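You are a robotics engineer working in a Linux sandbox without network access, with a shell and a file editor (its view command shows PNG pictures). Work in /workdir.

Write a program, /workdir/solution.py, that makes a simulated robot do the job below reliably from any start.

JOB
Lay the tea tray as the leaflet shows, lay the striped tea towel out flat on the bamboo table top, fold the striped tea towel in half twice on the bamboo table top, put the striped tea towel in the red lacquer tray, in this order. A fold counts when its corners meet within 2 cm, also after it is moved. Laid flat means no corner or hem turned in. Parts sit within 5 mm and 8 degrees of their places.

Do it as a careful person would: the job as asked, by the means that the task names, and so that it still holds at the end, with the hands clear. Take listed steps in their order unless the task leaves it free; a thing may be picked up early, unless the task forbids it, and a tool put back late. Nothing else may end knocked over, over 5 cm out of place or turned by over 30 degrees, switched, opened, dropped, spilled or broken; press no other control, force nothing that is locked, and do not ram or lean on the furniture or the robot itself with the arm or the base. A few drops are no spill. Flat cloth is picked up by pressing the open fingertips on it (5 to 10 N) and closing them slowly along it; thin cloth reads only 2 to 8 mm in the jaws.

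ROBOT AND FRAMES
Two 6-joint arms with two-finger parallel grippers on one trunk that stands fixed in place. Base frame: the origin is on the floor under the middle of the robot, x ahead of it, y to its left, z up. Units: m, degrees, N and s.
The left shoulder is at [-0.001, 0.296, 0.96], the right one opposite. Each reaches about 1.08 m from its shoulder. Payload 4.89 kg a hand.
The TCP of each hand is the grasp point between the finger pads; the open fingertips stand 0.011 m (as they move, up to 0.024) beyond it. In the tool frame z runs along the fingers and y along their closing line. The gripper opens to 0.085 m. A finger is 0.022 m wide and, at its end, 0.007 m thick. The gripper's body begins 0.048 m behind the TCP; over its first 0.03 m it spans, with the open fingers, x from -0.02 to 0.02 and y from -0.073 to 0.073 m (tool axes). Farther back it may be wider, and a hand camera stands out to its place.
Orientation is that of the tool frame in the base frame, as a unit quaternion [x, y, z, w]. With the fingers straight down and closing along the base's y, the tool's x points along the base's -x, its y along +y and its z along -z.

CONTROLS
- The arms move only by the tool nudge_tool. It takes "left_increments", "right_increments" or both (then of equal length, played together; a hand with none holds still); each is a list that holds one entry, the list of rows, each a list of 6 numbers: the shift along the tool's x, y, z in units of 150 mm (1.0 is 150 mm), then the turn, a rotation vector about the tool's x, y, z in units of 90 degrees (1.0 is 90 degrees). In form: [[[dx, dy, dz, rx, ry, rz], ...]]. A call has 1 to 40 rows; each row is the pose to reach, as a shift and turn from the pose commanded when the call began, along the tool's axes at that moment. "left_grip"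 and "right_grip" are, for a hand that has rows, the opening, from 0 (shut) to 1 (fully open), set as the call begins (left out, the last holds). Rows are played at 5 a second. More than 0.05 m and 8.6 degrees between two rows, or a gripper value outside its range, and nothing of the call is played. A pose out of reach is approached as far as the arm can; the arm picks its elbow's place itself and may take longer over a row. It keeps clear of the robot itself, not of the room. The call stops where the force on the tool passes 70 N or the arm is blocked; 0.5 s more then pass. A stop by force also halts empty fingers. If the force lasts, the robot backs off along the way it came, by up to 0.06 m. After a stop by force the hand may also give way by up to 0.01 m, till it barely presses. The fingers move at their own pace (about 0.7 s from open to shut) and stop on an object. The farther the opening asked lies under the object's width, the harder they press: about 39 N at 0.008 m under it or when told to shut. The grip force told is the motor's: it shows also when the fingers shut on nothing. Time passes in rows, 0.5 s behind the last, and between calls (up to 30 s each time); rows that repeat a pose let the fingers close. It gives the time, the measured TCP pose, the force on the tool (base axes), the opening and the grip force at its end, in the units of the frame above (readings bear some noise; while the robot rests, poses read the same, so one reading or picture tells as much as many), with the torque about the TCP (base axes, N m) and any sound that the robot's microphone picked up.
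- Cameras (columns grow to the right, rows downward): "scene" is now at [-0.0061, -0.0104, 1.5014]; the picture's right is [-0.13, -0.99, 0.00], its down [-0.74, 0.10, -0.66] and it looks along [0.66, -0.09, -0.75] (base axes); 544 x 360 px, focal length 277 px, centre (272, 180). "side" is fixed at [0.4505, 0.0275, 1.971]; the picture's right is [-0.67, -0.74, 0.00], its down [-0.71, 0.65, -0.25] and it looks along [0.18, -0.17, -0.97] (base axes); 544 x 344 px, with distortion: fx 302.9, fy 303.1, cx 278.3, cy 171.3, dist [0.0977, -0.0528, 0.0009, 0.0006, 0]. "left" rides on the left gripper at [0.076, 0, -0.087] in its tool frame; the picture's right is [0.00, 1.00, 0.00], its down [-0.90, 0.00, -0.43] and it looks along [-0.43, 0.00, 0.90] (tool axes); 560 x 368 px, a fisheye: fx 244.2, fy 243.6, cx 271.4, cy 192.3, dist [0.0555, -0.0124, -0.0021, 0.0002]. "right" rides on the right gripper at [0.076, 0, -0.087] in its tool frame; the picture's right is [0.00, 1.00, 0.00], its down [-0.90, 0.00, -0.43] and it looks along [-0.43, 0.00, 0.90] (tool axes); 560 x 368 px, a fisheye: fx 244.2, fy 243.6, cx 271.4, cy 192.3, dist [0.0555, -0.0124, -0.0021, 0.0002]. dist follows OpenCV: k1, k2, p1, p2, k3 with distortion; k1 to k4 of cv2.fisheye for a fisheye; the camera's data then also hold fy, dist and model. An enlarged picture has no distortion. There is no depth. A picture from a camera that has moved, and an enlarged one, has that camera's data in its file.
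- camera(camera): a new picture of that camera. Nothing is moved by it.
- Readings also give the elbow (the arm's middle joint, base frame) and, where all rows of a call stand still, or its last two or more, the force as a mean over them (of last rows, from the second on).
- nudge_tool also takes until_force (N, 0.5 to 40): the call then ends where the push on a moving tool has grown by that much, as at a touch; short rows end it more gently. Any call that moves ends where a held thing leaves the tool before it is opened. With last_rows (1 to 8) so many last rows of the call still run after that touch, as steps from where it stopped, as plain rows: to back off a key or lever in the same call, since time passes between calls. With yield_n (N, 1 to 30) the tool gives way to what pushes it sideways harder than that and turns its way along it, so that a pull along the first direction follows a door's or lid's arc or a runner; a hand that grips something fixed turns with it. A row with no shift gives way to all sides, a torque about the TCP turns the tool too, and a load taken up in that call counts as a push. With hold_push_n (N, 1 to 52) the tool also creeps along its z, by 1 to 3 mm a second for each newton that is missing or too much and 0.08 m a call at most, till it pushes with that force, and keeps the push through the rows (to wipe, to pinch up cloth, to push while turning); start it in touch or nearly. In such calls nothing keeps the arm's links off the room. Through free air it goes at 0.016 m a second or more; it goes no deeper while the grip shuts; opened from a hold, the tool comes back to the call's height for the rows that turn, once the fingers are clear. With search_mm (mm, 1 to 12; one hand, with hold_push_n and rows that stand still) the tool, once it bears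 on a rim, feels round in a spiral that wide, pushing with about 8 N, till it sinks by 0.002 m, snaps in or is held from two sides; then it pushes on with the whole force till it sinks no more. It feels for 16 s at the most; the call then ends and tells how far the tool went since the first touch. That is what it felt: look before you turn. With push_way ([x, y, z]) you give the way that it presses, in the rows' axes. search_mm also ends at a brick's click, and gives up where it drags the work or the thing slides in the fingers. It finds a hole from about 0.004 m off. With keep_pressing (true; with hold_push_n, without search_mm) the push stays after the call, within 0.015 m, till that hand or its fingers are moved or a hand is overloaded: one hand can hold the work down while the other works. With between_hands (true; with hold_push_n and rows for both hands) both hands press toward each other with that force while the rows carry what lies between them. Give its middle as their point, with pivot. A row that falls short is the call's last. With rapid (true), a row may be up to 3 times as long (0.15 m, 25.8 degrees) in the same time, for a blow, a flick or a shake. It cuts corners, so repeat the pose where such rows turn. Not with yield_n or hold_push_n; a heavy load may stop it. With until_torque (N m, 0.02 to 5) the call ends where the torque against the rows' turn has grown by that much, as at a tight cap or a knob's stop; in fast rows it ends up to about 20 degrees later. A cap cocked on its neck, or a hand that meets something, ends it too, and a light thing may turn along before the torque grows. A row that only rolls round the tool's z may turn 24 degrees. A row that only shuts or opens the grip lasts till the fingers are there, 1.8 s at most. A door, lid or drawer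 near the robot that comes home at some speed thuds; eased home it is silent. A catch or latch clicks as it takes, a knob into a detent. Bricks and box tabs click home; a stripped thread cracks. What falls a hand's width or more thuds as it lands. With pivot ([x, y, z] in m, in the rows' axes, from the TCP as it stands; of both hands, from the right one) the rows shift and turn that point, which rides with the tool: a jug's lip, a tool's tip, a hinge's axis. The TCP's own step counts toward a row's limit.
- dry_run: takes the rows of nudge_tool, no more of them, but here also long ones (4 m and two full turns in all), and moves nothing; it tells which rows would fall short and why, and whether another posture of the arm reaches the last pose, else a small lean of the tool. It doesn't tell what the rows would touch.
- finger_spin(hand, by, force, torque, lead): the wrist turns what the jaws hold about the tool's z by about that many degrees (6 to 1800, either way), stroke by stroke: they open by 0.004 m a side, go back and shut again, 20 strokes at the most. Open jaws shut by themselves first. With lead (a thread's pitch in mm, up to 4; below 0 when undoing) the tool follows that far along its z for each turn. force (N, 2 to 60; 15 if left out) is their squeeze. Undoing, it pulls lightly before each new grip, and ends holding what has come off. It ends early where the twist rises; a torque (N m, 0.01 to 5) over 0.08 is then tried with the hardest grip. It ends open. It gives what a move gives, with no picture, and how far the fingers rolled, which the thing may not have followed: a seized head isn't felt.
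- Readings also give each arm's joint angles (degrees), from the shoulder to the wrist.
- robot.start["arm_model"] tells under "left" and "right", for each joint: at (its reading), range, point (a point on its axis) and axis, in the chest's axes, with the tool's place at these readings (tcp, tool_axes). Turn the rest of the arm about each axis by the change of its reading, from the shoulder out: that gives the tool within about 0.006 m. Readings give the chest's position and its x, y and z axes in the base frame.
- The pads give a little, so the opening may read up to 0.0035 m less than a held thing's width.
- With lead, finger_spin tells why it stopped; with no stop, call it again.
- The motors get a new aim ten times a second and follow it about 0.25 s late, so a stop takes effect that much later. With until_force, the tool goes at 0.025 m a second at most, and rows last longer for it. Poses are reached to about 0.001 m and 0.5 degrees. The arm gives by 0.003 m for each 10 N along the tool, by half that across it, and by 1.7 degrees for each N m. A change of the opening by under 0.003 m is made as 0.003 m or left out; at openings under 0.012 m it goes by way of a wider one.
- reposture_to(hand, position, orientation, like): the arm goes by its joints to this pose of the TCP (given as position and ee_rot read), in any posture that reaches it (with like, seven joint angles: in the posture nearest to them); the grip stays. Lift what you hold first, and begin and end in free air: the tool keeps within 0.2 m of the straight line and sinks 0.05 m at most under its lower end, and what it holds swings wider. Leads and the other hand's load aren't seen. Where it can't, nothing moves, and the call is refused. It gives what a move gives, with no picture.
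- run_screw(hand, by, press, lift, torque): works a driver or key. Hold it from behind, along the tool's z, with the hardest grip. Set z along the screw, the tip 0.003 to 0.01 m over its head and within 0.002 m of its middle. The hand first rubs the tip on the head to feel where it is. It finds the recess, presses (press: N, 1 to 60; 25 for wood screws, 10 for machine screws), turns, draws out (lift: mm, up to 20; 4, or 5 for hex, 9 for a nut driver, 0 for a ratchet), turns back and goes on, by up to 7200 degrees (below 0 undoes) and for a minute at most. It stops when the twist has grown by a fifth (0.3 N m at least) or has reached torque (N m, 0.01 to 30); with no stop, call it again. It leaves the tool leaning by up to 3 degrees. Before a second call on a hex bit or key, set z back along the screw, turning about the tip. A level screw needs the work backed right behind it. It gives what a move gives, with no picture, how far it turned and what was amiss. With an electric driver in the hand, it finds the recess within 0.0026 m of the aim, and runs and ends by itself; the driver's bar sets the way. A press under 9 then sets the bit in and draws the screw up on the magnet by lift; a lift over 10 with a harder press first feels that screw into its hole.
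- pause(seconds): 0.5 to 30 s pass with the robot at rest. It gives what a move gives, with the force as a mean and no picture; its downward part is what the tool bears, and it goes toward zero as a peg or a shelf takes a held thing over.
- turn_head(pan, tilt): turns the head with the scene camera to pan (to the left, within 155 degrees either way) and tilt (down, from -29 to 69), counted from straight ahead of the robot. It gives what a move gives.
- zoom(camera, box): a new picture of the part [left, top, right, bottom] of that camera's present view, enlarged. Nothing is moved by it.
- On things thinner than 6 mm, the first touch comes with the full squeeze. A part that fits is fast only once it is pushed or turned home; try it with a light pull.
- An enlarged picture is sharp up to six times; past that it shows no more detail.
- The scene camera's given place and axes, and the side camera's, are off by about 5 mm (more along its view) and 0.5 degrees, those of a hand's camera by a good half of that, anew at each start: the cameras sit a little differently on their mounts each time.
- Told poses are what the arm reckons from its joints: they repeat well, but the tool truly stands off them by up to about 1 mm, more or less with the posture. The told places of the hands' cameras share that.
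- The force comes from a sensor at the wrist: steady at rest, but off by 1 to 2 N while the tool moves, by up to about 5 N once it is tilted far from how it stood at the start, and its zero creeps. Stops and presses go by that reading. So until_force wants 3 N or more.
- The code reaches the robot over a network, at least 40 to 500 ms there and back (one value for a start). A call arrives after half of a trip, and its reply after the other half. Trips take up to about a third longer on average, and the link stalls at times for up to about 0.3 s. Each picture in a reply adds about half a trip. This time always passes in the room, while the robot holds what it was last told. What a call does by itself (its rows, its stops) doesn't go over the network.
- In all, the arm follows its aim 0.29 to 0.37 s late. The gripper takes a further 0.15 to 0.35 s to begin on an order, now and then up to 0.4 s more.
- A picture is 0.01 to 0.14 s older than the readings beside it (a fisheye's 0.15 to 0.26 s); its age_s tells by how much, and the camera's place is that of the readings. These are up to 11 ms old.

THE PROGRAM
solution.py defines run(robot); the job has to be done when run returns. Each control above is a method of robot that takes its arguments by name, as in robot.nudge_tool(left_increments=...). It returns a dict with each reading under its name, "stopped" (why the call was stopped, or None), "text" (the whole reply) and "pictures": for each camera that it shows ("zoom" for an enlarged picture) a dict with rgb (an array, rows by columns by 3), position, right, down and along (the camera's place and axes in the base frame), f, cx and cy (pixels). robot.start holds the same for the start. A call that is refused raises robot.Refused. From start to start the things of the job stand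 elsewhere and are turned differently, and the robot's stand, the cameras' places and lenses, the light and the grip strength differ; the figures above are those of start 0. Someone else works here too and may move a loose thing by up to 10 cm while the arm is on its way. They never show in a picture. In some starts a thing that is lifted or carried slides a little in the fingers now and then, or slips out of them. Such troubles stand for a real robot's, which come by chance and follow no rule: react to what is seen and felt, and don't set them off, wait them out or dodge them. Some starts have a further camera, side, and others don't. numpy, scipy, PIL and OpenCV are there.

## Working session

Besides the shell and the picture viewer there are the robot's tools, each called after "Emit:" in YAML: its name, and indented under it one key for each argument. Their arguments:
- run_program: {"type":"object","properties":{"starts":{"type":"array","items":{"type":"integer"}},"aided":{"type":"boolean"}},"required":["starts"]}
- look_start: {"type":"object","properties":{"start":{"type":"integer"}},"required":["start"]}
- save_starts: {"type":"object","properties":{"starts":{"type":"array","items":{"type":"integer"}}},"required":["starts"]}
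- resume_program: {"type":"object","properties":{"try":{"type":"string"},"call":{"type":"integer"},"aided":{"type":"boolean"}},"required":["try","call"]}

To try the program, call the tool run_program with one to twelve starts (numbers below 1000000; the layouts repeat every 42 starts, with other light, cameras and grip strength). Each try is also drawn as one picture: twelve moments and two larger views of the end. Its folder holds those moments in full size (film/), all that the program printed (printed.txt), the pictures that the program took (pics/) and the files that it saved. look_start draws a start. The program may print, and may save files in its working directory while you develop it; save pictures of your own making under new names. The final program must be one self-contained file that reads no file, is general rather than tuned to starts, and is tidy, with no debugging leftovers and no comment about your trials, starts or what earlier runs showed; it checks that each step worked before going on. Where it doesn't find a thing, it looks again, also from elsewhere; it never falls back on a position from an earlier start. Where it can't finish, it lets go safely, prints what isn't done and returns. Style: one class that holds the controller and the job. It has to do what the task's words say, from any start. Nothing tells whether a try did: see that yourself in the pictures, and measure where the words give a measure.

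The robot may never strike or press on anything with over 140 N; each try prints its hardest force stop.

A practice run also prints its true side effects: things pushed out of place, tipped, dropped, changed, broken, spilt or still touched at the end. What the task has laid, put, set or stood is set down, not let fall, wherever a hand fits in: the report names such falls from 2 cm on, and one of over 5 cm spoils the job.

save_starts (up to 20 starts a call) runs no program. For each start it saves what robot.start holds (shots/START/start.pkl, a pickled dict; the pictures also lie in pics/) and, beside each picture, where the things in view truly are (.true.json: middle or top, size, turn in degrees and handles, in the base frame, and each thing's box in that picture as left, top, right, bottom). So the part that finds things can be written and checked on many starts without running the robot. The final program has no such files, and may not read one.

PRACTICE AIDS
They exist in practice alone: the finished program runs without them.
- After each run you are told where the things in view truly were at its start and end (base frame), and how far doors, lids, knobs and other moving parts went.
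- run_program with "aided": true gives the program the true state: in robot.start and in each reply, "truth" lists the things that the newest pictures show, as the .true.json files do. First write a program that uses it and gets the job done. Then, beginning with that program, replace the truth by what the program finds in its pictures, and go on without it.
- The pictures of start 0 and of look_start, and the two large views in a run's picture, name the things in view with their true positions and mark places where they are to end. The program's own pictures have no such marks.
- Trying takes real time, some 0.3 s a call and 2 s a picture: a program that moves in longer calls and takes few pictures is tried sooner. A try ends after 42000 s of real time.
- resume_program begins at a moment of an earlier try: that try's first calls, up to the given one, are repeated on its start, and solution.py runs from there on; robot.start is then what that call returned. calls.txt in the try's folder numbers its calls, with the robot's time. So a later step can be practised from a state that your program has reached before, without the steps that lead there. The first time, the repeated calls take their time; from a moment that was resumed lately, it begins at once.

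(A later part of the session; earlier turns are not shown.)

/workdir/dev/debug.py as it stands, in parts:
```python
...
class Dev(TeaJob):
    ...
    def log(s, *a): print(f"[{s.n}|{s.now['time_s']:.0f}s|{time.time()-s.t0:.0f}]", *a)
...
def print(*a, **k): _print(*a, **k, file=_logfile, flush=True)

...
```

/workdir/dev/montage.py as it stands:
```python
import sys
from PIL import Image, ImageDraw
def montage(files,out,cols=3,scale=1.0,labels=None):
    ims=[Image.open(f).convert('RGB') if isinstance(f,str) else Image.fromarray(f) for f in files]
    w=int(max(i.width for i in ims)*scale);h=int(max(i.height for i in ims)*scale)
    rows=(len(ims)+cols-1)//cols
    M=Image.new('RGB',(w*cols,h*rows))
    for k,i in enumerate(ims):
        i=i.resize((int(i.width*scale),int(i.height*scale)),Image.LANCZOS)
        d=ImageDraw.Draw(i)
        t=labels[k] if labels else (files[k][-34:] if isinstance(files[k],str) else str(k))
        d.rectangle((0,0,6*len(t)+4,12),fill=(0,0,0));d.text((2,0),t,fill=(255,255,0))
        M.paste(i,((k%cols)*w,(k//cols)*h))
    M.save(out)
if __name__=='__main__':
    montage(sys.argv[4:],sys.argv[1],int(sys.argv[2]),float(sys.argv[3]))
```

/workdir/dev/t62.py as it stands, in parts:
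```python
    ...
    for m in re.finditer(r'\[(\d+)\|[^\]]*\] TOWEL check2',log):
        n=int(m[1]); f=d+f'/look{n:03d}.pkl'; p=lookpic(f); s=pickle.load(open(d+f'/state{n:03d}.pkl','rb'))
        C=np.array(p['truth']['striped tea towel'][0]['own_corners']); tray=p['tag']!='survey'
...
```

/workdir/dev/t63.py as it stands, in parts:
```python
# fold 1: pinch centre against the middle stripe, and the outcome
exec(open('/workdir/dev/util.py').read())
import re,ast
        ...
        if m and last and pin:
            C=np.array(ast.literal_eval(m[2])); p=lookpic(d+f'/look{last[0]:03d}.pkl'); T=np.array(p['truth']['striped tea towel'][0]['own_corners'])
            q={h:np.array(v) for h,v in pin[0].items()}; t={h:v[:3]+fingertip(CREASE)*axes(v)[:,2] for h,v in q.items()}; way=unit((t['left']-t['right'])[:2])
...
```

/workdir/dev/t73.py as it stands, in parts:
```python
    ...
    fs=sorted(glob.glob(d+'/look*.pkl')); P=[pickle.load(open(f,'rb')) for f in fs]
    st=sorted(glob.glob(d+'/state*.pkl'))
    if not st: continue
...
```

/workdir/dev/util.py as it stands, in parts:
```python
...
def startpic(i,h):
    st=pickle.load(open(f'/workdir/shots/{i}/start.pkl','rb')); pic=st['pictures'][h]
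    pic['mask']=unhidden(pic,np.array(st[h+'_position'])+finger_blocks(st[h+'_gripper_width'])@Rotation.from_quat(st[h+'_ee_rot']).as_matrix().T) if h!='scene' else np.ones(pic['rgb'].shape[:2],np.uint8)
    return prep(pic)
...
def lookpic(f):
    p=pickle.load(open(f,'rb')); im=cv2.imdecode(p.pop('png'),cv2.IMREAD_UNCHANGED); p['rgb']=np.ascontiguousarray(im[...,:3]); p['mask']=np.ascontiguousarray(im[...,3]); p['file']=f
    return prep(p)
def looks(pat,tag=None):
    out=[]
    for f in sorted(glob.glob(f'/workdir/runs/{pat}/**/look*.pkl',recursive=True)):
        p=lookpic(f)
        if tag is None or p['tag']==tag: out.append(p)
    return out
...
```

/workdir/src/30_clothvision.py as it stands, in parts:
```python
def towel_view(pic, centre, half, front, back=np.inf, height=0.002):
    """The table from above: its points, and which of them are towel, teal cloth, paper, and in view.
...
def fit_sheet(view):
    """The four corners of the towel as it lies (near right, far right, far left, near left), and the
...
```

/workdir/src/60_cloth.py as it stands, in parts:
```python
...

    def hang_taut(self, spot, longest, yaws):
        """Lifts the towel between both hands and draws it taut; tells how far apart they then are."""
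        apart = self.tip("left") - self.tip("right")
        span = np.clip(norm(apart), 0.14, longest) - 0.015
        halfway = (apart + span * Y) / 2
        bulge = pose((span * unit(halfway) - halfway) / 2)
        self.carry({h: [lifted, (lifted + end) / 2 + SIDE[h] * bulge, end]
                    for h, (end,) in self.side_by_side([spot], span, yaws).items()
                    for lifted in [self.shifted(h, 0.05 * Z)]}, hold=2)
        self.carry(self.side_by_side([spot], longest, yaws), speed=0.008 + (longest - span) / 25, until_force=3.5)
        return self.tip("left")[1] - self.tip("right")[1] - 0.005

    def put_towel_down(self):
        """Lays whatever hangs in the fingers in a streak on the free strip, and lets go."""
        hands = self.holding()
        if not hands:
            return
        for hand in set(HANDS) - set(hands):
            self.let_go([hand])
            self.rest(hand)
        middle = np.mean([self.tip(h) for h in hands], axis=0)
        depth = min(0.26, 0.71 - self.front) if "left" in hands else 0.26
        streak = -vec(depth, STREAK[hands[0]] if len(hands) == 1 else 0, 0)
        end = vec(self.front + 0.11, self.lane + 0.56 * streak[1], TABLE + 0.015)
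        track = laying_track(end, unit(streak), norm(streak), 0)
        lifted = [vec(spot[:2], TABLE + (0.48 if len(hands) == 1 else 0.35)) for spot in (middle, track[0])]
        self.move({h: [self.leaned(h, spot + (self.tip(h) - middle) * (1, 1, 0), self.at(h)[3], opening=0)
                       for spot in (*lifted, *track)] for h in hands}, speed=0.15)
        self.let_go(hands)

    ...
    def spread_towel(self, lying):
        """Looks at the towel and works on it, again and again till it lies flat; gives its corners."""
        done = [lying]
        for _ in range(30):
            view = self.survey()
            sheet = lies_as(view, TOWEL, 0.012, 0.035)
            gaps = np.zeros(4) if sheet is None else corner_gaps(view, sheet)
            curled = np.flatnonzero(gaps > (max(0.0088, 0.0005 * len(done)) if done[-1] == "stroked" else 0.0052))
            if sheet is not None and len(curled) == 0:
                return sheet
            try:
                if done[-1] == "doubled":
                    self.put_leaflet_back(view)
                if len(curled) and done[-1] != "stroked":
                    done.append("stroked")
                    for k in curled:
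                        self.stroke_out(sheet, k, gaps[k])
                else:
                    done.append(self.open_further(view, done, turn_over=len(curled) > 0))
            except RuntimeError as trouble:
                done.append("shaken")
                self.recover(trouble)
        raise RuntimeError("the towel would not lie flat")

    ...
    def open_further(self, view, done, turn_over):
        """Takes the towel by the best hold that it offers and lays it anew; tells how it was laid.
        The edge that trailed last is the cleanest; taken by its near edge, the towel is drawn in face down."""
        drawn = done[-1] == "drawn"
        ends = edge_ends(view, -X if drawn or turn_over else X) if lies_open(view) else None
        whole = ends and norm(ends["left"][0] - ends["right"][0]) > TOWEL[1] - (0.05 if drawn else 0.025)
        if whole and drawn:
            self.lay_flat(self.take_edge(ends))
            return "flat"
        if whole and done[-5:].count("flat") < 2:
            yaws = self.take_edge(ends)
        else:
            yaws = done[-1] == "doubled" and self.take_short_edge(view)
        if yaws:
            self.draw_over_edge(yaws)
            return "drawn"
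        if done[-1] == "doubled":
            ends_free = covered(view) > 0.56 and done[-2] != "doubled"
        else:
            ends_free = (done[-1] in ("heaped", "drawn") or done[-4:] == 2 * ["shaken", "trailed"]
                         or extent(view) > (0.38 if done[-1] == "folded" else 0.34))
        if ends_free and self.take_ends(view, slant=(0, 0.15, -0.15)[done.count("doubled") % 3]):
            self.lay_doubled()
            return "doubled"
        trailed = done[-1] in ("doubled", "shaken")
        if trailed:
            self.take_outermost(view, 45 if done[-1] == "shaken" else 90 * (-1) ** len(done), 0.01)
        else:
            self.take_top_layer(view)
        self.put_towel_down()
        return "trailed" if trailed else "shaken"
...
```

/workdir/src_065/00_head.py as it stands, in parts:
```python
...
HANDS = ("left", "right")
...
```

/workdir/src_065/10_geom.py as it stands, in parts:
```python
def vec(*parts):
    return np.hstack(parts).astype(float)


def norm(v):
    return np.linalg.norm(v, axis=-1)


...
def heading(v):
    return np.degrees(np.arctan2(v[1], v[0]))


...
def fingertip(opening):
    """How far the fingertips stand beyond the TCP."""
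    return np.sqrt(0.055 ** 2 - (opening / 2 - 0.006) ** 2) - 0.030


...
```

```bash
cd /workdir; cat > dev/t75.py <<'E'
# final stacks by layer (FL bottom, NL, NR, FR top), with the state of the accepted flat
import re,sys,glob,ast,numpy as np
r=lambda v:str(np.round(v).astype(int).tolist()).replace(', ',' ')
for pat in sys.argv[1:]:
  for d in sorted(glob.glob(f'/workdir/runs/{pat}_start*')):
    seq=[]
    for l in open(d+'/log.txt'):
        m=re.match(r'\[(\d+)\|\d+s\|(\d+)\] (.*)',l)
        if not m: continue
        x=m[3]
        if x.startswith('TOWEL check'): k=int(x[11]); C=np.array(ast.literal_eval(re.search(r'\[\[.*\]\]',x)[0]),float)
        if x.startswith('SHEET'):
            g=re.search(r'\[([\d., ]*)\]\) area',x); seq.append((int(m[1]),k,C,'True' in x[:12],g and g[1].replace('.0','').replace(',','')))
        if x.startswith('settle_in_tray') or 'untidily' in l or (x.startswith('SHEET') and k==2 and C[:,1].min()>700 and 'False' in x):
            i=max(j for j,s in enumerate(seq) if s[1]==0); F=seq[i][2]; c=F[:,:2]-F[:,:2].mean(0)
            o=[np.argmax(c@w) for w in ((1,1),(-1,1),(-1,-1),(1,-1))]; gaps=seq[i][4].split(); gaps=[gaps[j] for j in (2,3,0,1)]
            H=seq[i+1][2][o]; Q=[s for s in seq[i:] if s[1]==2][0][2][o]; E=seq[-1][2][o]
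            sp=lambda A:np.linalg.norm(A[:,None]-A,axis=-1).max()
            rel=lambda A:r(A-np.r_[A[:,:2].mean(0),A[:,2].min()])
            print(d.split('/')[-1].replace('start',''),'own',o[0],'z',r(F[o,2]),'gap',' '.join(gaps),'| h',r(H[1]-H[0]),r(H[2]-H[3]),'| q%.0f'%sp(Q),rel(Q),'| E%.0f'%sp(E),rel(E),'' if seq[-1][3] else 'REJ')
E
python3 dev/t75.py 052 053 059 065 066
```

```text
052_11 own 0 z [4 9 1 1] gap 4 3 5 4 | h [3 -5 10] [3 -5 0] | q20 [[6 -2 0] [2 -2 10] [-8 2 13] [0 1 10]] | E16 [[4 -5 0] [1 -1 7] [-8 1 8] [2 5 10]] REJ
052_12 own 1 z [1 1 2 2] gap 2 2 1 1 | h [1 5 0] [-1 3 4] | q8 [[-2 2 0] [3 2 1] [-1 -1 4] [-1 -2 7]] | E11 [[-2 -1 0] [3 1 1] [1 0 4] [-1 1 11]] 
052_13 own 0 z [5 10 1 1] gap 2 2 5 3 | h [3 -9 11] [5 -4 1] | q16 [[6 -1 0] [1 -2 9] [-1 0 10] [-5 2 11]] | E15 [[4 -5 0] [0 -2 6] [0 2 7] [-4 6 8]] 
052_27 own 1 z [1 3 4 3] gap 5 2 1 0 | h [1 5 1] [0 6 3] | q18 [[0 -2 0] [6 -2 1] [-9 5 8] [2 0 13]] | E14 [[-4 -4 0] [5 -4 1] [-1 4 2] [1 4 11]] REJ
052_31 own 0 z [6 16 1 1] gap 1 3 2 3 | h [5 -15 17] [2 -7 0] | q14 [[5 3 0] [-5 1 10] [3 -1 8] [-2 -2 11]] | E13 [[4 0 0] [-4 2 8] [6 -2 8] [-5 0 10]] 
052_7 own 0 z [1 3 1 1] gap 1 3 2 1 | h [1 -5 5] [1 -7 2] | q12 [[2 2 0] [-4 2 4] [3 -2 9] [-2 -2 11]] | E10 [[2 -2 0] [-4 1 2] [6 1 2] [-4 1 6]] 
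052_8 own 1 z [9 1 3 5] gap 2 4 2 1 | h [2 3 4] [0 3 4] | q14 [[0 0 0] [2 -2 2] [-2 4 3] [0 0 14]] | E15 [[-3 -2 0] [2 -2 2] [1 3 3] [-1 2 14]] 
053_42 own 3 z [6 3 1 4] gap 0 3 4 3 | h [1 6 1] [2 9 1] | q13 [[-6 1 0] [1 0 3] [1 0 6] [5 -2 6]] | E15 [[-6 -2 0] [1 0 4] [3 0 9] [3 2 11]] 
053_43 own 1 z [1 7 9 13] gap 1 3 2 1 | h [3 6 3] [3 8 13] | q20 [[-7 5 0] [-1 2 2] [2 -2 0] [6 -6 11]] | E13 [[-7 1 0] [0 1 1] [3 -2 0] [3 -1 8]] 
053_44 own 0 z [8 1 1 1] gap 3 3 5 3 | h [0 -5 4] [3 -5 0] | q10 [[2 2 0] [-4 2 5] [2 -2 6] [-2 -2 8]] | E10 [[0 -1 0] [-4 3 3] [6 -2 4] [-2 0 7]] 
053_46 own 2 z [1 1 7 2] gap 1 1 2 1 | h [-1 -6 0] [2 -7 7] | q17 [[-1 1 5] [-7 1 6] [9 -1 0] [-2 -2 11]] | E17 [[-2 0 7] [-6 1 8] [9 -2 0] [-2 0 12]] 
053_56 own 0 z [8 17 1 1] gap 2 6 5 1 | h [8 -13 18] [4 -5 1] | q10 [[2 1 0] [-5 -1 7] [3 0 7] [-1 -1 9]] | E10 [[2 -1 0] [-4 0 6] [6 0 7] [-4 1 9]] 
053_60 own 0 z [1 1 2 1] gap 1 3 4 1 | h [0 -7 2] [1 -1 2] | q12 [[6 -2 0] [2 -1 1] [-4 3 4] [-4 -1 7]] | E10 [[4 -2 0] [0 -2 1] [-1 3 3] [-4 0 6]] 
059_136 own 0 z [11 1 1 1] gap 2 3 6 4 | h [4 -5 2] [-4 -13 1] | q15 [[6 2 0] [1 0 2] [-2 2 7] [-4 -4 10]] | E13 [[3 -3 0] [2 0 2] [-1 1 2] [-5 3 8]] REJ
059_141 own 3 z [10 1 1 2] gap 3 4 2 3 | h [2 7 0] [-1 6 2] | q22 [[-6 1 0] [1 0 1] [-2 2 13] [8 -3 17]] | E13 [[-7 0 0] [0 -2 0] [3 2 3] [5 2 4]] 
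059_145 own 1 z [1 1 3 4] gap 5 4 3 3 | h [-4 17 0] [0 5 3] | q14 [[-8 1 1] [6 2 0] [-2 0 4] [4 -4 7]] | E14 [[-7 -1 0] [5 1 1] [1 1 3] [2 -2 11]] 
059_199 own 2 z [10 1 1 11] gap 3 0 3 2 | h [0 -4 2] [1 -6 3] | q17 [[2 3 0] [-1 3 2] [1 -1 11] [-2 -4 15]] | E21 [[2 0 0] [-1 3 2] [4 0 10] [-6 -2 19]] 
059_61 own 0 z [7 1 1 1] gap 1 2 2 4 | h [-1 -5 4] [0 -6 3] | q11 [[0 2 0] [-4 2 4] [6 -2 3] [-1 -2 5]] | E16 [[-1 0 0] [-6 2 3] [9 -2 2] [-1 0 4]] 
059_84 own 2 z [8 8 7 8] gap 1 4 4 0 | h [5 -7 11] [4 -5 6] | q25 [[8 1 0] [2 -1 11] [-4 1 9] [-6 -2 20]] | E19 [[5 -2 0] [2 0 3] [1 2 4] [-9 1 13]] 
065_100 own 0 z [6 9 1 1] gap 1 3 5 3 | h [4 -7 12] [3 -5 0] | q15 [[6 2 0] [0 -2 9] [-2 1 10] [-3 -1 11]] | E17 [[4 -2 0] [2 -1 10] [0 1 12] [-6 1 13]] 
065_103 own 0 z [5 5 1 1] gap 1 3 6 2 | h [1 -9 8] [2 -7 1] | q19 [[8 0 0] [2 0 5] [-2 0 6] [-8 -1 9]] | E18 [[6 -2 0] [4 -1 7] [1 1 7] [-10 2 8]] 
065_107 own 0 z [3 5 4 1] gap 1 2 4 0 | h [1 -10 7] [2 -9 3] | q14 [[7 -2 0] [-2 -4 5] [-4 4 6] [-2 2 7]] | E15 [[5 -6 0] [-3 -3 3] [-3 6 2] [1 3 2]] REJ
065_107 own 0 z [1 16 3 1] gap 2 5 2 1 | h [7 -6 17] [0 -2 2] | q10 [[2 0 0] [0 0 6] [0 2 8] [-3 -2 9]] | E13 [[0 -6 0] [2 0 4] [4 4 6] [-6 3 8]] 
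065_111 own 0 z [13 8 2 1] gap 1 4 5 2 | h [4 -10 10] [2 -8 2] | q21 [[10 1 0] [2 -2 8] [-3 2 8] [-8 0 10]] | E21 [[7 -4 0] [2 -2 7] [0 2 7] [-10 4 9]] 
065_112 own 0 z [16 9 4 1] gap 1 5 4 2 | h [4 -8 11] [1 -3 4] | q12 [[5 1 0] [0 0 6] [-2 1 7] [-3 -2 8]] | E13 [[4 -4 0] [1 0 5] [1 2 7] [-5 2 8]] 
065_86 own 1 z [9 1 15 1] gap 1 3 2 5 | h [0 7 0] [8 9 11] | q13 [[-5 0 0] [2 0 0] [-1 1 2] [4 0 10]] | E18 [[-7 -3 0] [2 -2 0] [2 0 1] [3 4 13]] REJ
065_87 own 0 z [6 5 3 1] gap 1 3 3 1 | h [0 -10 7] [1 -9 2] | q13 [[3 2 0] [-7 3 7] [5 -2 4] [-2 -3 7]] | E14 [[0 -2 0] [-6 2 4] [8 0 3] [-3 -2 6]] 
065_88 own 3 z [5 2 1 1] gap 1 6 3 1 | h [3 4 2] [1 8 0] | q7 [[-2 0 0] [2 -2 1] [-2 4 3] [2 0 4]] | E8 [[-3 -3 0] [3 -2 1] [1 2 2] [-1 4 3]] 
065_91 own 3 z [13 5 1 1] gap 3 4 4 1 | h [1 4 7] [0 5 2] | q11 [[-2 1 0] [2 0 5] [0 1 6] [0 -2 10]] | E25 [[-4 -7 0] [4 2 21] [1 2 22] [-2 2 23]] 
065_93 own 1 z [2 5 7 8] gap 2 5 1 0 | h [3 5 4] [0 4 11] | q23 [[-7 7 0] [-3 5 5] [3 -6 1] [7 -7 12]] | E18 [[-9 5 0] [0 6 4] [4 -6 1] [4 -4 9]] 
065_95 own 1 z [7 1 11 1] gap 1 4 1 5 | h [4 2 1] [0 4 11] | q11 [[0 -1 0] [4 -3 0] [-2 4 0] [-2 0 9]] | E15 [[-1 -2 0] [6 -2 1] [0 4 1] [-4 2 11]] 
065_96 own 1 z [1 1 6 8] gap 3 3 2 1 | h [4 7 -2] [1 7 2] | q8 [[-1 1 0] [5 -1 0] [-3 0 2] [0 -1 6]] | E12 [[-1 -1 0] [6 0 2] [-2 1 3] [-2 1 11]] 
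066_253 own 1 z [1 1 9 8] gap 4 3 4 2 | h [2 2 0] [3 6 10] | q24 [[-8 6 4] [-5 9 7] [7 -7 0] [7 -8 16]] | E22 [[-8 1 2] [-6 10 4] [8 -7 0] [6 -3 13]] 
066_258 own 0 z [12 9 1 1] gap 1 3 5 2 | h [3 -8 11] [4 -5 0] | q20 [[8 -2 0] [6 -4 8] [-4 4 6] [-10 2 8]] | E24 [[9 -4 0] [5 -4 9] [-2 4 9] [-12 4 9]] REJ
066_260 own 0 z [3 9 1 1] gap 2 4 2 2 | h [0 -15 9] [3 -7 0] | q17 [[6 4 0] [-8 4 9] [5 -4 8] [-2 -4 10]] | E15 [[4 0 0] [-6 3 9] [6 -3 8] [-4 -1 9]] 
066_266 own 0 z [4 14 1 1] gap 1 6 4 4 | h [9 -10 16] [2 -4 0] | q15 [[3 4 0] [-3 -1 10] [1 0 13] [0 -3 13]] | E13 [[2 -2 0] [-1 -2 9] [2 2 11] [-2 0 12]] 
066_267 own 0 z [8 14 1 1] gap 3 7 5 9 | h [10 -11 17] [-8 -18 5] | q29 [[10 6 0] [4 0 10] [0 4 20] [-14 -10 7]] | E25 [[8 -2 0] [4 -2 12] [4 5 19] [-16 -2 7]] 
066_269 own 1 z [8 1 5 16] gap 4 5 1 1 | h [2 9 -2] [2 6 11] | q19 [[-4 1 0] [3 0 0] [-2 3 3] [4 -4 16]] | E16 [[-3 0 0] [4 -1 2] [1 1 3] [-1 -1 16]] 
066_270 own 0 z [4 16 1 1] gap 3 7 3 1 | h [7 -10 16] [1 -1 1] | q16 [[5 -2 0] [0 -4 10] [-3 5 11] [-3 2 13]] | E16 [[5 -3 0] [2 -4 9] [-2 4 9] [-5 4 10]] 
066_272 own 0 z [1 1 1 1] gap 3 2 5 3 | h [0 -3 2] [3 -6 0] | q7 [[2 1 0] [0 1 2] [-2 1 3] [-1 -3 5]] | E7 [[0 -4 0] [0 0 2] [1 2 3] [-2 1 5]] 
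066_273 own 3 z [4 6 2 1] gap 1 3 4 2 | h [3 -2 4] [3 0 3] | q10 [[2 -1 0] [0 -2 3] [0 0 6] [-4 3 7]] | E16 [[0 -4 0] [3 -2 3] [2 0 7] [-5 8 9]] 
066_274 own 0 z [9 5 3 1] gap 1 2 3 1 | h [1 -4 9] [1 -8 2] | q10 [[0 2 0] [-4 3 7] [4 -2 4] [-2 -4 7]] | E13 [[0 0 0] [-4 4 5] [7 -2 3] [-4 0 7]] 
```

```bash
cd /workdir; cat dev/t63.py; cat > dev/t76.py <<'E'
# skew of the flat vs fold-1 y offset
exec(open('/workdir/dev/util.py').read())
r=lambda v:str(np.round(1000*np.array(v),0).astype(int).tolist()).replace(', ',' ')
def tip(n,h): return np.array(n[h+'_position'])+fingertip(n[h+'_gripper_width'])*Rotation.from_quat(n[h+'_ee_rot']).as_matrix()[:,2]
for pat in sys.argv[1:]:
  for d in sorted(glob.glob(f'/workdir/runs/{pat}_start*')):
    fs=sorted(glob.glob(d+'/look*.pkl')); P=[pickle.load(open(f,'rb')) for f in fs]
    st=sorted(glob.glob(d+'/state*.pkl'))
    if not st: continue
    s=pickle.load(open(st[0],'rb'))
    for i in range(len(P)-5):
        if [p['tag'] for p in P[i:i+6]]==['survey','snap','snap','laid','laid','survey']:
            C=[np.array(P[i+j]['truth']['striped tea towel'][0]['own_corners']) for j in (0,1,2,5)]
            c=C[0][:,:2]-C[0][:,:2].mean(0); o=[np.argmax(c@w) for w in ((1,1),(-1,1),(-1,-1),(1,-1))]; C=[x[o] for x in C]
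            p=lookpic(fs[i]); v=towel_view(p,vec(s['front']+.2,s['lane']+.03),.31,s['front'],s['back']); sh=fit_sheet(v)[0]
            off=lambda A:r([A[1,1]-A[0,1],A[2,1]-A[3,1]])
            n=P[i+1]['now']; m=P[i+2]['now']
            print(d.split('/')[-1].replace('start',''),'own',o[0],'diag NR-FL minus NL-FR',r([norm(sh[0]-sh[2])-norm(sh[1]-sh[3])]),'turn %.1f'%heading(sh[1]+sh[2]-sh[0]-sh[3]),'hang',off(C[1]),r(C[1][:,0]-tip(n,'left')[0]),'laid',off(C[2]),'end',off(C[3]),'Fy',[n[h+'_force'][1] for h in HANDS],[m[h+'_force'][1] for h in HANDS])
E
python3 dev/t76.py 065 066
```

```text
# fold 1: pinch centre against the middle stripe, and the outcome
exec(open('/workdir/dev/util.py').read())
import re,ast
def stripe_off(p,spot,way):
    across=vec(way[1],-way[0],0); across*=np.sign(across[0]); t=np.arange(-.02,.02,.0003)
    pts=vec(spot[:2],TABLE+.002)+t[:,None,None]*across+np.linspace(-.008,.008,9)[:,None]*vec(way,0)
    tone,_=sample(p,pts); r=tone[...,0].mean(1); w=np.clip(r-(r.min()+r.max())/2,0,None)
    return 1000*(w@t)/w.sum()
for pat in sys.argv[1:]:
  for d in sorted(glob.glob(f'/workdir/runs/{pat}_start*')):
    L=open(d+'/log.txt').read().split('\n'); last=None
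    for i,l in enumerate(L):
        m=re.match(r'\[(\d+)\|.*\] TOWEL check0 (\[\[.*\]\])',l)
        if m: last=int(m[1]),np.array(ast.literal_eval(m[2])); pin=None
        m=re.match(r'\[(\d+)\|.*\] pinch (\{.*\}) .*(\[[^\]]*\])$',l)
        if m: pin=ast.literal_eval(m[2]),m[3],'retry' in l
        m=re.match(r'\[(\d+)\|.*\] TOWEL check1 (\[\[.*\]\])',l)
        if m and last and pin:
            C=np.array(ast.literal_eval(m[2])); p=lookpic(d+f'/look{last[0]:03d}.pkl'); T=np.array(p['truth']['striped tea towel'][0]['own_corners'])
            q={h:np.array(v) for h,v in pin[0].items()}; t={h:v[:3]+fingertip(CREASE)*axes(v)[:,2] for h,v in q.items()}; way=unit((t['left']-t['right'])[:2])
            o=np.argsort(T[:,0]); near,far=o[:2],o[2:]; near=near[np.argsort(-T[near,1])]; far=far[np.argsort(-T[far,1])]
            e=(C[near]-C[far])[:,:2]; mid=(T[near]+T[far])/2
            print(d.split('/')[-1].replace('start',''),last[0],'stripe-pinch',['%.1f'%stripe_off(p,t[h],way) for h in HANDS],'mid-pinch',['%.1f'%(1000*(mid[k,0]-t[h][0])) for k,h in enumerate(HANDS)],'lean',[q[h][4:].round().astype(int).tolist() for h in HANDS],pin[1].replace('0.00',''),'R' if pin[2] else '','top-bottom',e.tolist()); last=None
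065_100 own 0 diag NR-FL minus NL-FR [6] turn 1.9 hang [-6 -6] [16 2 7 11] laid [-6 -5] end [-7 -5] Fy [-0.1, 0.4] [-1.5, -0.3]
065_103 own 0 diag NR-FL minus NL-FR [10] turn 1.3 hang [-6 -14] [15 0 3 7] laid [-9 -7] end [-9 -7] Fy [0.3, -0.1] [0.8, -0.3]
065_107 own 0 diag NR-FL minus NL-FR [13] turn 1.9 hang [-8 -18] [0 -9 -1 2] laid [-10 -9] end [-10 -9] Fy [-0.6, 0.7] [-1.0, 1.3]
065_107 own 0 diag NR-FL minus NL-FR [3] turn 0.8 hang [-4 -2] [2 -17 -9 -7] laid [-6 -2] end [-6 -2] Fy [-0.6, 1.7] [-0.1, 2.3]
065_111 own 0 diag NR-FL minus NL-FR [10] turn 2.0 hang [-6 -11] [18 -3 -1 3] laid [-10 -8] end [-10 -8] Fy [-1.1, -0.2] [0.6, -0.4]
065_112 own 0 diag NR-FL minus NL-FR [4] turn 1.7 hang [-2 -7] [21 -1 6 9] laid [-8 -3] end [-8 -3] Fy [-0.6, 0.6] [-0.2, -0.7]
065_86 own 1 diag NR-FL minus NL-FR [-15] turn -3.3 hang [11 14] [8 2 -14 -4] laid [6 9] end [7 9] Fy [0.1, 0.0] [-0.2, -0.2]
065_86 own 3 diag NR-FL minus NL-FR [-3] turn -0.0 hang [4 2] [25 13 -1 29] laid [0 5] end [0 5] Fy [-1.5, 0.7] [-0.5, -0.4]
065_86 own 1 diag NR-FL minus NL-FR [-14] turn -4.0 hang [18 28] [9 2 -23 -4] laid [17 29] end [17 28] Fy [-0.1, -0.1] [-0.2, -0.3]
065_87 own 0 diag NR-FL minus NL-FR [10] turn 1.4 hang [-9 -15] [8 -4 -2 0] laid [-10 -9] end [-10 -9] Fy [0.1, -0.6] [-1.8, -3.8]
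065_88 own 3 diag NR-FL minus NL-FR [-5] turn -0.9 hang [12 5] [-1 -9 -2 -5] laid [4 8] end [4 8] Fy [-0.3, 0.2] [-1.1, 0.2]
065_91 own 3 diag NR-FL minus NL-FR [-2] turn -0.8 hang [16 4] [21 -5 7 9] laid [4 5] end [4 5] Fy [0.4, 0.2] [0.0, -0.7]
065_93 own 1 diag NR-FL minus NL-FR [-5] turn -1.5 hang [9 1] [6 4 1 22] laid [5 3] end [5 4] Fy [1.1, 0.0] [0.1, 1.0]
065_95 own 1 diag NR-FL minus NL-FR [-4] turn -0.2 hang [1 3] [9 7 -6 7] laid [2 4] end [2 4] Fy [-0.1, -1.7] [-1.1, -1.2]
065_96 own 1 diag NR-FL minus NL-FR [-7] turn -1.5 hang [12 5] [4 7 3 13] laid [7 7] end [7 7] Fy [0.3, 0.3] [1.2, 0.5]
066_253 own 1 diag NR-FL minus NL-FR [-5] turn -1.1 hang [3 4] [4 2 -7 16] laid [2 6] end [2 6] Fy [0.9, 1.2] [-0.8, -0.2]
066_258 own 0 diag NR-FL minus NL-FR [6] turn 4.9 hang [-8 -11] [5 -13 6 6] laid [-9 -5] end [-8 -5] Fy [-0.6, 0.0] [-1.2, 1.0]
066_260 own 0 diag NR-FL minus NL-FR [6] turn 0.3 hang [-16 -12] [16 -12 3 10] laid [-15 -7] end [-15 -7] Fy [-0.6, 0.8] [0.4, 1.2]
066_266 own 0 diag NR-FL minus NL-FR [5] turn 0.9 hang [-10 -5] [17 -7 6 7] laid [-10 -4] end [-10 -4] Fy [-1.2, -0.4] [-0.4, 1.9]
066_267 own 0 diag NR-FL minus NL-FR [10] turn 1.7 hang [-10 -18] [13 -5 1 1] laid [-11 -18] end [-11 -18] Fy [0.0, 1.0] [-0.4, 2.3]
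066_269 own 1 diag NR-FL minus NL-FR [-6] turn -1.8 hang [12 5] [-1 3 -13 6] laid [9 6] end [9 6] Fy [0.5, 0.0] [0.9, 1.0]
066_270 own 0 diag NR-FL minus NL-FR [2] turn 2.4 hang [-8 -3] [14 -8 -1 1] laid [-10 -2] end [-10 -1] Fy [1.0, 0.4] [1.9, 0.4]
066_272 own 0 diag NR-FL minus NL-FR [5] turn 0.9 hang [-5 -12] [5 0 -1 1] laid [-2 -6] end [-3 -6] Fy [0.0, 1.0] [0.7, 1.0]
066_273 own 3 diag NR-FL minus NL-FR [3] turn 3.7 hang [-3 -2] [7 2 9 9] laid [-2 0] end [-2 0] Fy [0.6, 0.2] [2.3, 1.4]
066_274 own 0 diag NR-FL minus NL-FR [8] turn 1.5 hang [-2 -15] [16 1 4 6] laid [-4 -8] end [-4 -8] Fy [0.0, -0.4] [-0.8, -2.2]
```

```bash
cd /workdir; cat > dev/t77.py <<'E'
# shear (own diagonal 0-2 minus 1-3) through a run
exec(open('/workdir/dev/util.py').read())
import re,ast
for pat in sys.argv[1:]:
  for d in sorted(glob.glob(f'/workdir/runs/{pat}_start*')):
    st=sorted(glob.glob(d+'/state*.pkl'))
    if not st: continue
    s=pickle.load(open(st[0],'rb')); out=[]; hang=None
    for l in open(d+'/log.txt'):
        m=re.match(r'\[(\d+)\|\d+s\|(\d+)\] (.*)',l)
        if not m: continue
        n,x=int(m[1]),m[3]
        if x.startswith('TOWEL'): C=np.array(ast.literal_eval(re.search(r'\[\[.*\]\]',x)[0]),float)
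        if x.startswith('hang_taut'):
            top=sorted(np.argsort(-C[:,2])[:2]); hang='%d%d:%.0f/%.0f'%(*top,1000*float(x.split('->')[1]),norm(C[top[0]]-C[top[1]]))
        for a,b in (('lay_doubled','D'),('draw_over_edge','O'),('lay_flat','F')):
            if x.startswith(a): out.append(b+(hang if b=='D' else ''))
        if x.startswith('put_towel_down'): out.append('p')
        if x.startswith('stroke_out'): out.append('s')
        if x.startswith('TOWEL check0') and float(x.split(']] ')[1].split()[0])>.965:
            p=lookpic(d+f'/look{n:03d}.pkl'); f=fit_sheet(towel_view(p,vec(s['front']+.2,s['lane']+.03),.31,s['front'],s['back']))
            if f is None: continue
            sh=f[0]; T=np.array(p['truth']['striped tea towel'][0]['own_corners']); k=norm(sh-T[0,:2]).argmin()
            out.append('<%+.0f>'%(1000*(norm(sh[k]-sh[k-2])-norm(sh[k-1]-sh[k-3]))))
    print(d.split('/')[-1].replace('start',''),*out)
E
python3 dev/t77.py 065 066 059
```

```text
065_100 D02:339/406 O D02:396/468 O F <+7> s <+7> O F <+6> s <+6>
065_103 D02:404/462 O F <+10> s <+10>
065_107 D02:418/477 O F <+13> p p p p p D02:428/471 O D02:427/472 O D02:410/461 O D02:428/474 O F O F <+5> s s D13:416/469 O F <+4> s <+3>
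065_111 D02:335/371 O F <+12> s <+10>
065_112 D02:343/400 O F <+5> s <+4>
065_86 D02:333/400 O p D02:394/395 O p p D13:318/320 p D13:350/346 p D02:390/446 O F <+14> s s s <+15> p p p D02:410/431 O <-1> s s s O F <+4> s <+3> p p p D02:427/486 O F <+15> s <+14> p p p D02:426/492 O
065_87 D02:422/498 O F <+10>
065_88 D02:333/398 p D02:355/436 O F <+5> s <+5>
065_91 D23:209/289 O F D02:400/451 O F <+6> s <+2>
065_93 D02:352/415 O D02:410/471 p D02:318/345 p D02:410/474 O F <+5>
065_95 D02:371/425 O D02:428/471 O D13:377/368 O F <+5> s <+4>
065_96 D02:376/433 O F <+7>
066_253 D02:356/390 O D02:406/436 O F <+9> s s <+8> O F <+5> s <+5>
066_257 p p D12:163/185 O F D13:404/455 O F D02:365/454 p D02:412/468 O D02:419/478 p D01:332/324 O F O F <+10>
066_258 D02:354/421 O F <+6> s <+6> p p p p p D13:274/324 p D02:307/361 p p
066_260 D02:386/462 O F <+8> s <+7> O F <+9> s <+6>
066_265 D02:357/442 O F <+0> O F <+3> D13:427/460 O F <-8> s <-7> D02:427/483 O F <+3> s <+4> O F <+8> s s <+6> D02:417/472 O D13:376/338 p D13:341/345 p
066_266 D02:341/390 O F <+7> s s <+6> O F <+6> s s <+4> D02:422/487 O F <+14> s <+15> O F <+5> s <+5>
066_267 D02:361/426 O p D02:412/461 p D02:427/486 O F <+8> s <+7> p D02:404/477 O F <+10> s s <+10>
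066_269 D23:218/273 O F D02:404/437 p D23:296/313 p D23:292/321 O D02:401/449 O F <+7> s <+6>
066_270 D02:353/437 O F <+7> s O F <+1> s <+2>
066_272 D02:359/404 O F <+5>
066_273 D23:242/299 D13:397/459 O F <-3>
066_274 D02:422/486 O <+18> F <+8>
059_110 D02:336/406 O F <-3> s <-3> O F <-2> s <+4> D02:422/475 p D02:369/414 O F <+2> s <+5> O F s D02:415/462 O F <-2> s s D02:406/449 O F <-1> s O F <-1> s D13:428/465 O F p <-4> p p D02:427/458 O F <-5> s <+8> p
059_128 D02:351/415 O F <+6> O F <+8> s <+4> D13:428/483 O F D02:393/446 O F <+9> s s s <+10> D02:418/476 O F <+10> s s <+11> O F D13:407/471 O D02:334/390 O p D02:413/455 O F <+2> s <+1> O F p <+8> s s O F <+2> O F <+9> s <+6> D13:427/492 p D02:330/395 O
059_136 D02:333/415 O F <+7> s <+7> p p p p p D02:284/170 O D12:296/256 D03:298/214 p p p p p D02:310/307 O F <+10> O F <+10> p p p D13:389/420 O F <-2> p p
059_141 D02:354/418 O F <+10> s O <-13> p D02:428/457 O D02:418/490 O D02:411/480 O D02:417/487 O F <+3> s s <+5> p p D13:329/308 O D13:370/403 O p D13:427/460 O <+3> F <+7> p p p D02:403/473 O F <+7> s <+5>
059_145 D02:384/460 O F <+15>
059_168 D02:359/442 p D02:366/394 O <-7> F <-0> O F <+3> D02:427/499 O F <-2> D02:426/494 O F <-5> D13:427/484 O D13:402/473 O F O F p D02:420/459 O F <+11> D02:428/481 O F <+10> D13:427/478 O F p <-1> O F <+5> O F <+3> D02:427/480 O F D02:417/478 O
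059_179 D02:344/409 O D02:405/462 O F <+13> s <+13> p p p D02:427/492 O F <+8> s <+8> p p p D13:390/441 p D13:401/410 O D02:416/486 O D02:428/477 p D02:352/333 p D02:414/464 p D02:363/446 p D02:403/452 p D02:408/470 O D02:408/452 O F
059_188 D02:356/431 O F <+4> s s s <+4> O F <+5> s s <+7> p p p p p D23:236/48 p D23:208/286 O D02:394/433 p D23:276/322 p p p p p D02:349/383 p D02:380/368 O F O F <+10> s s <+6> D02:428/468
059_199 D02:339/426 O D13:402/474 O D23:312/317 O F <-1> O F <+3> p p p D02:426/469 O F <+8> O <+11> F <+6> D02:427/478 O F <+7> p p D13:385/452 p D13:367/381 O D02:383/382 O F <+3>
059_61 D02:354/416 O F <+6>
059_84 D02:370/429 O F <+11> s <+10> p p D13:411/429 O D13:422/464 O D13:422/449 O D13:374/400 O D13:400/443 O F D02:415/474 O F <+1> s <+1>
059_85 D02:354/397 O D02:404/452 O D02:414/473 p D02:373/453 p D02:428/486 O F <+6> p p p p p D02:294/327 p D02:400/459 O F <+7> p p D13:352/338 O D13:393/442 O D13:408/438 O D13:376/435 O
```

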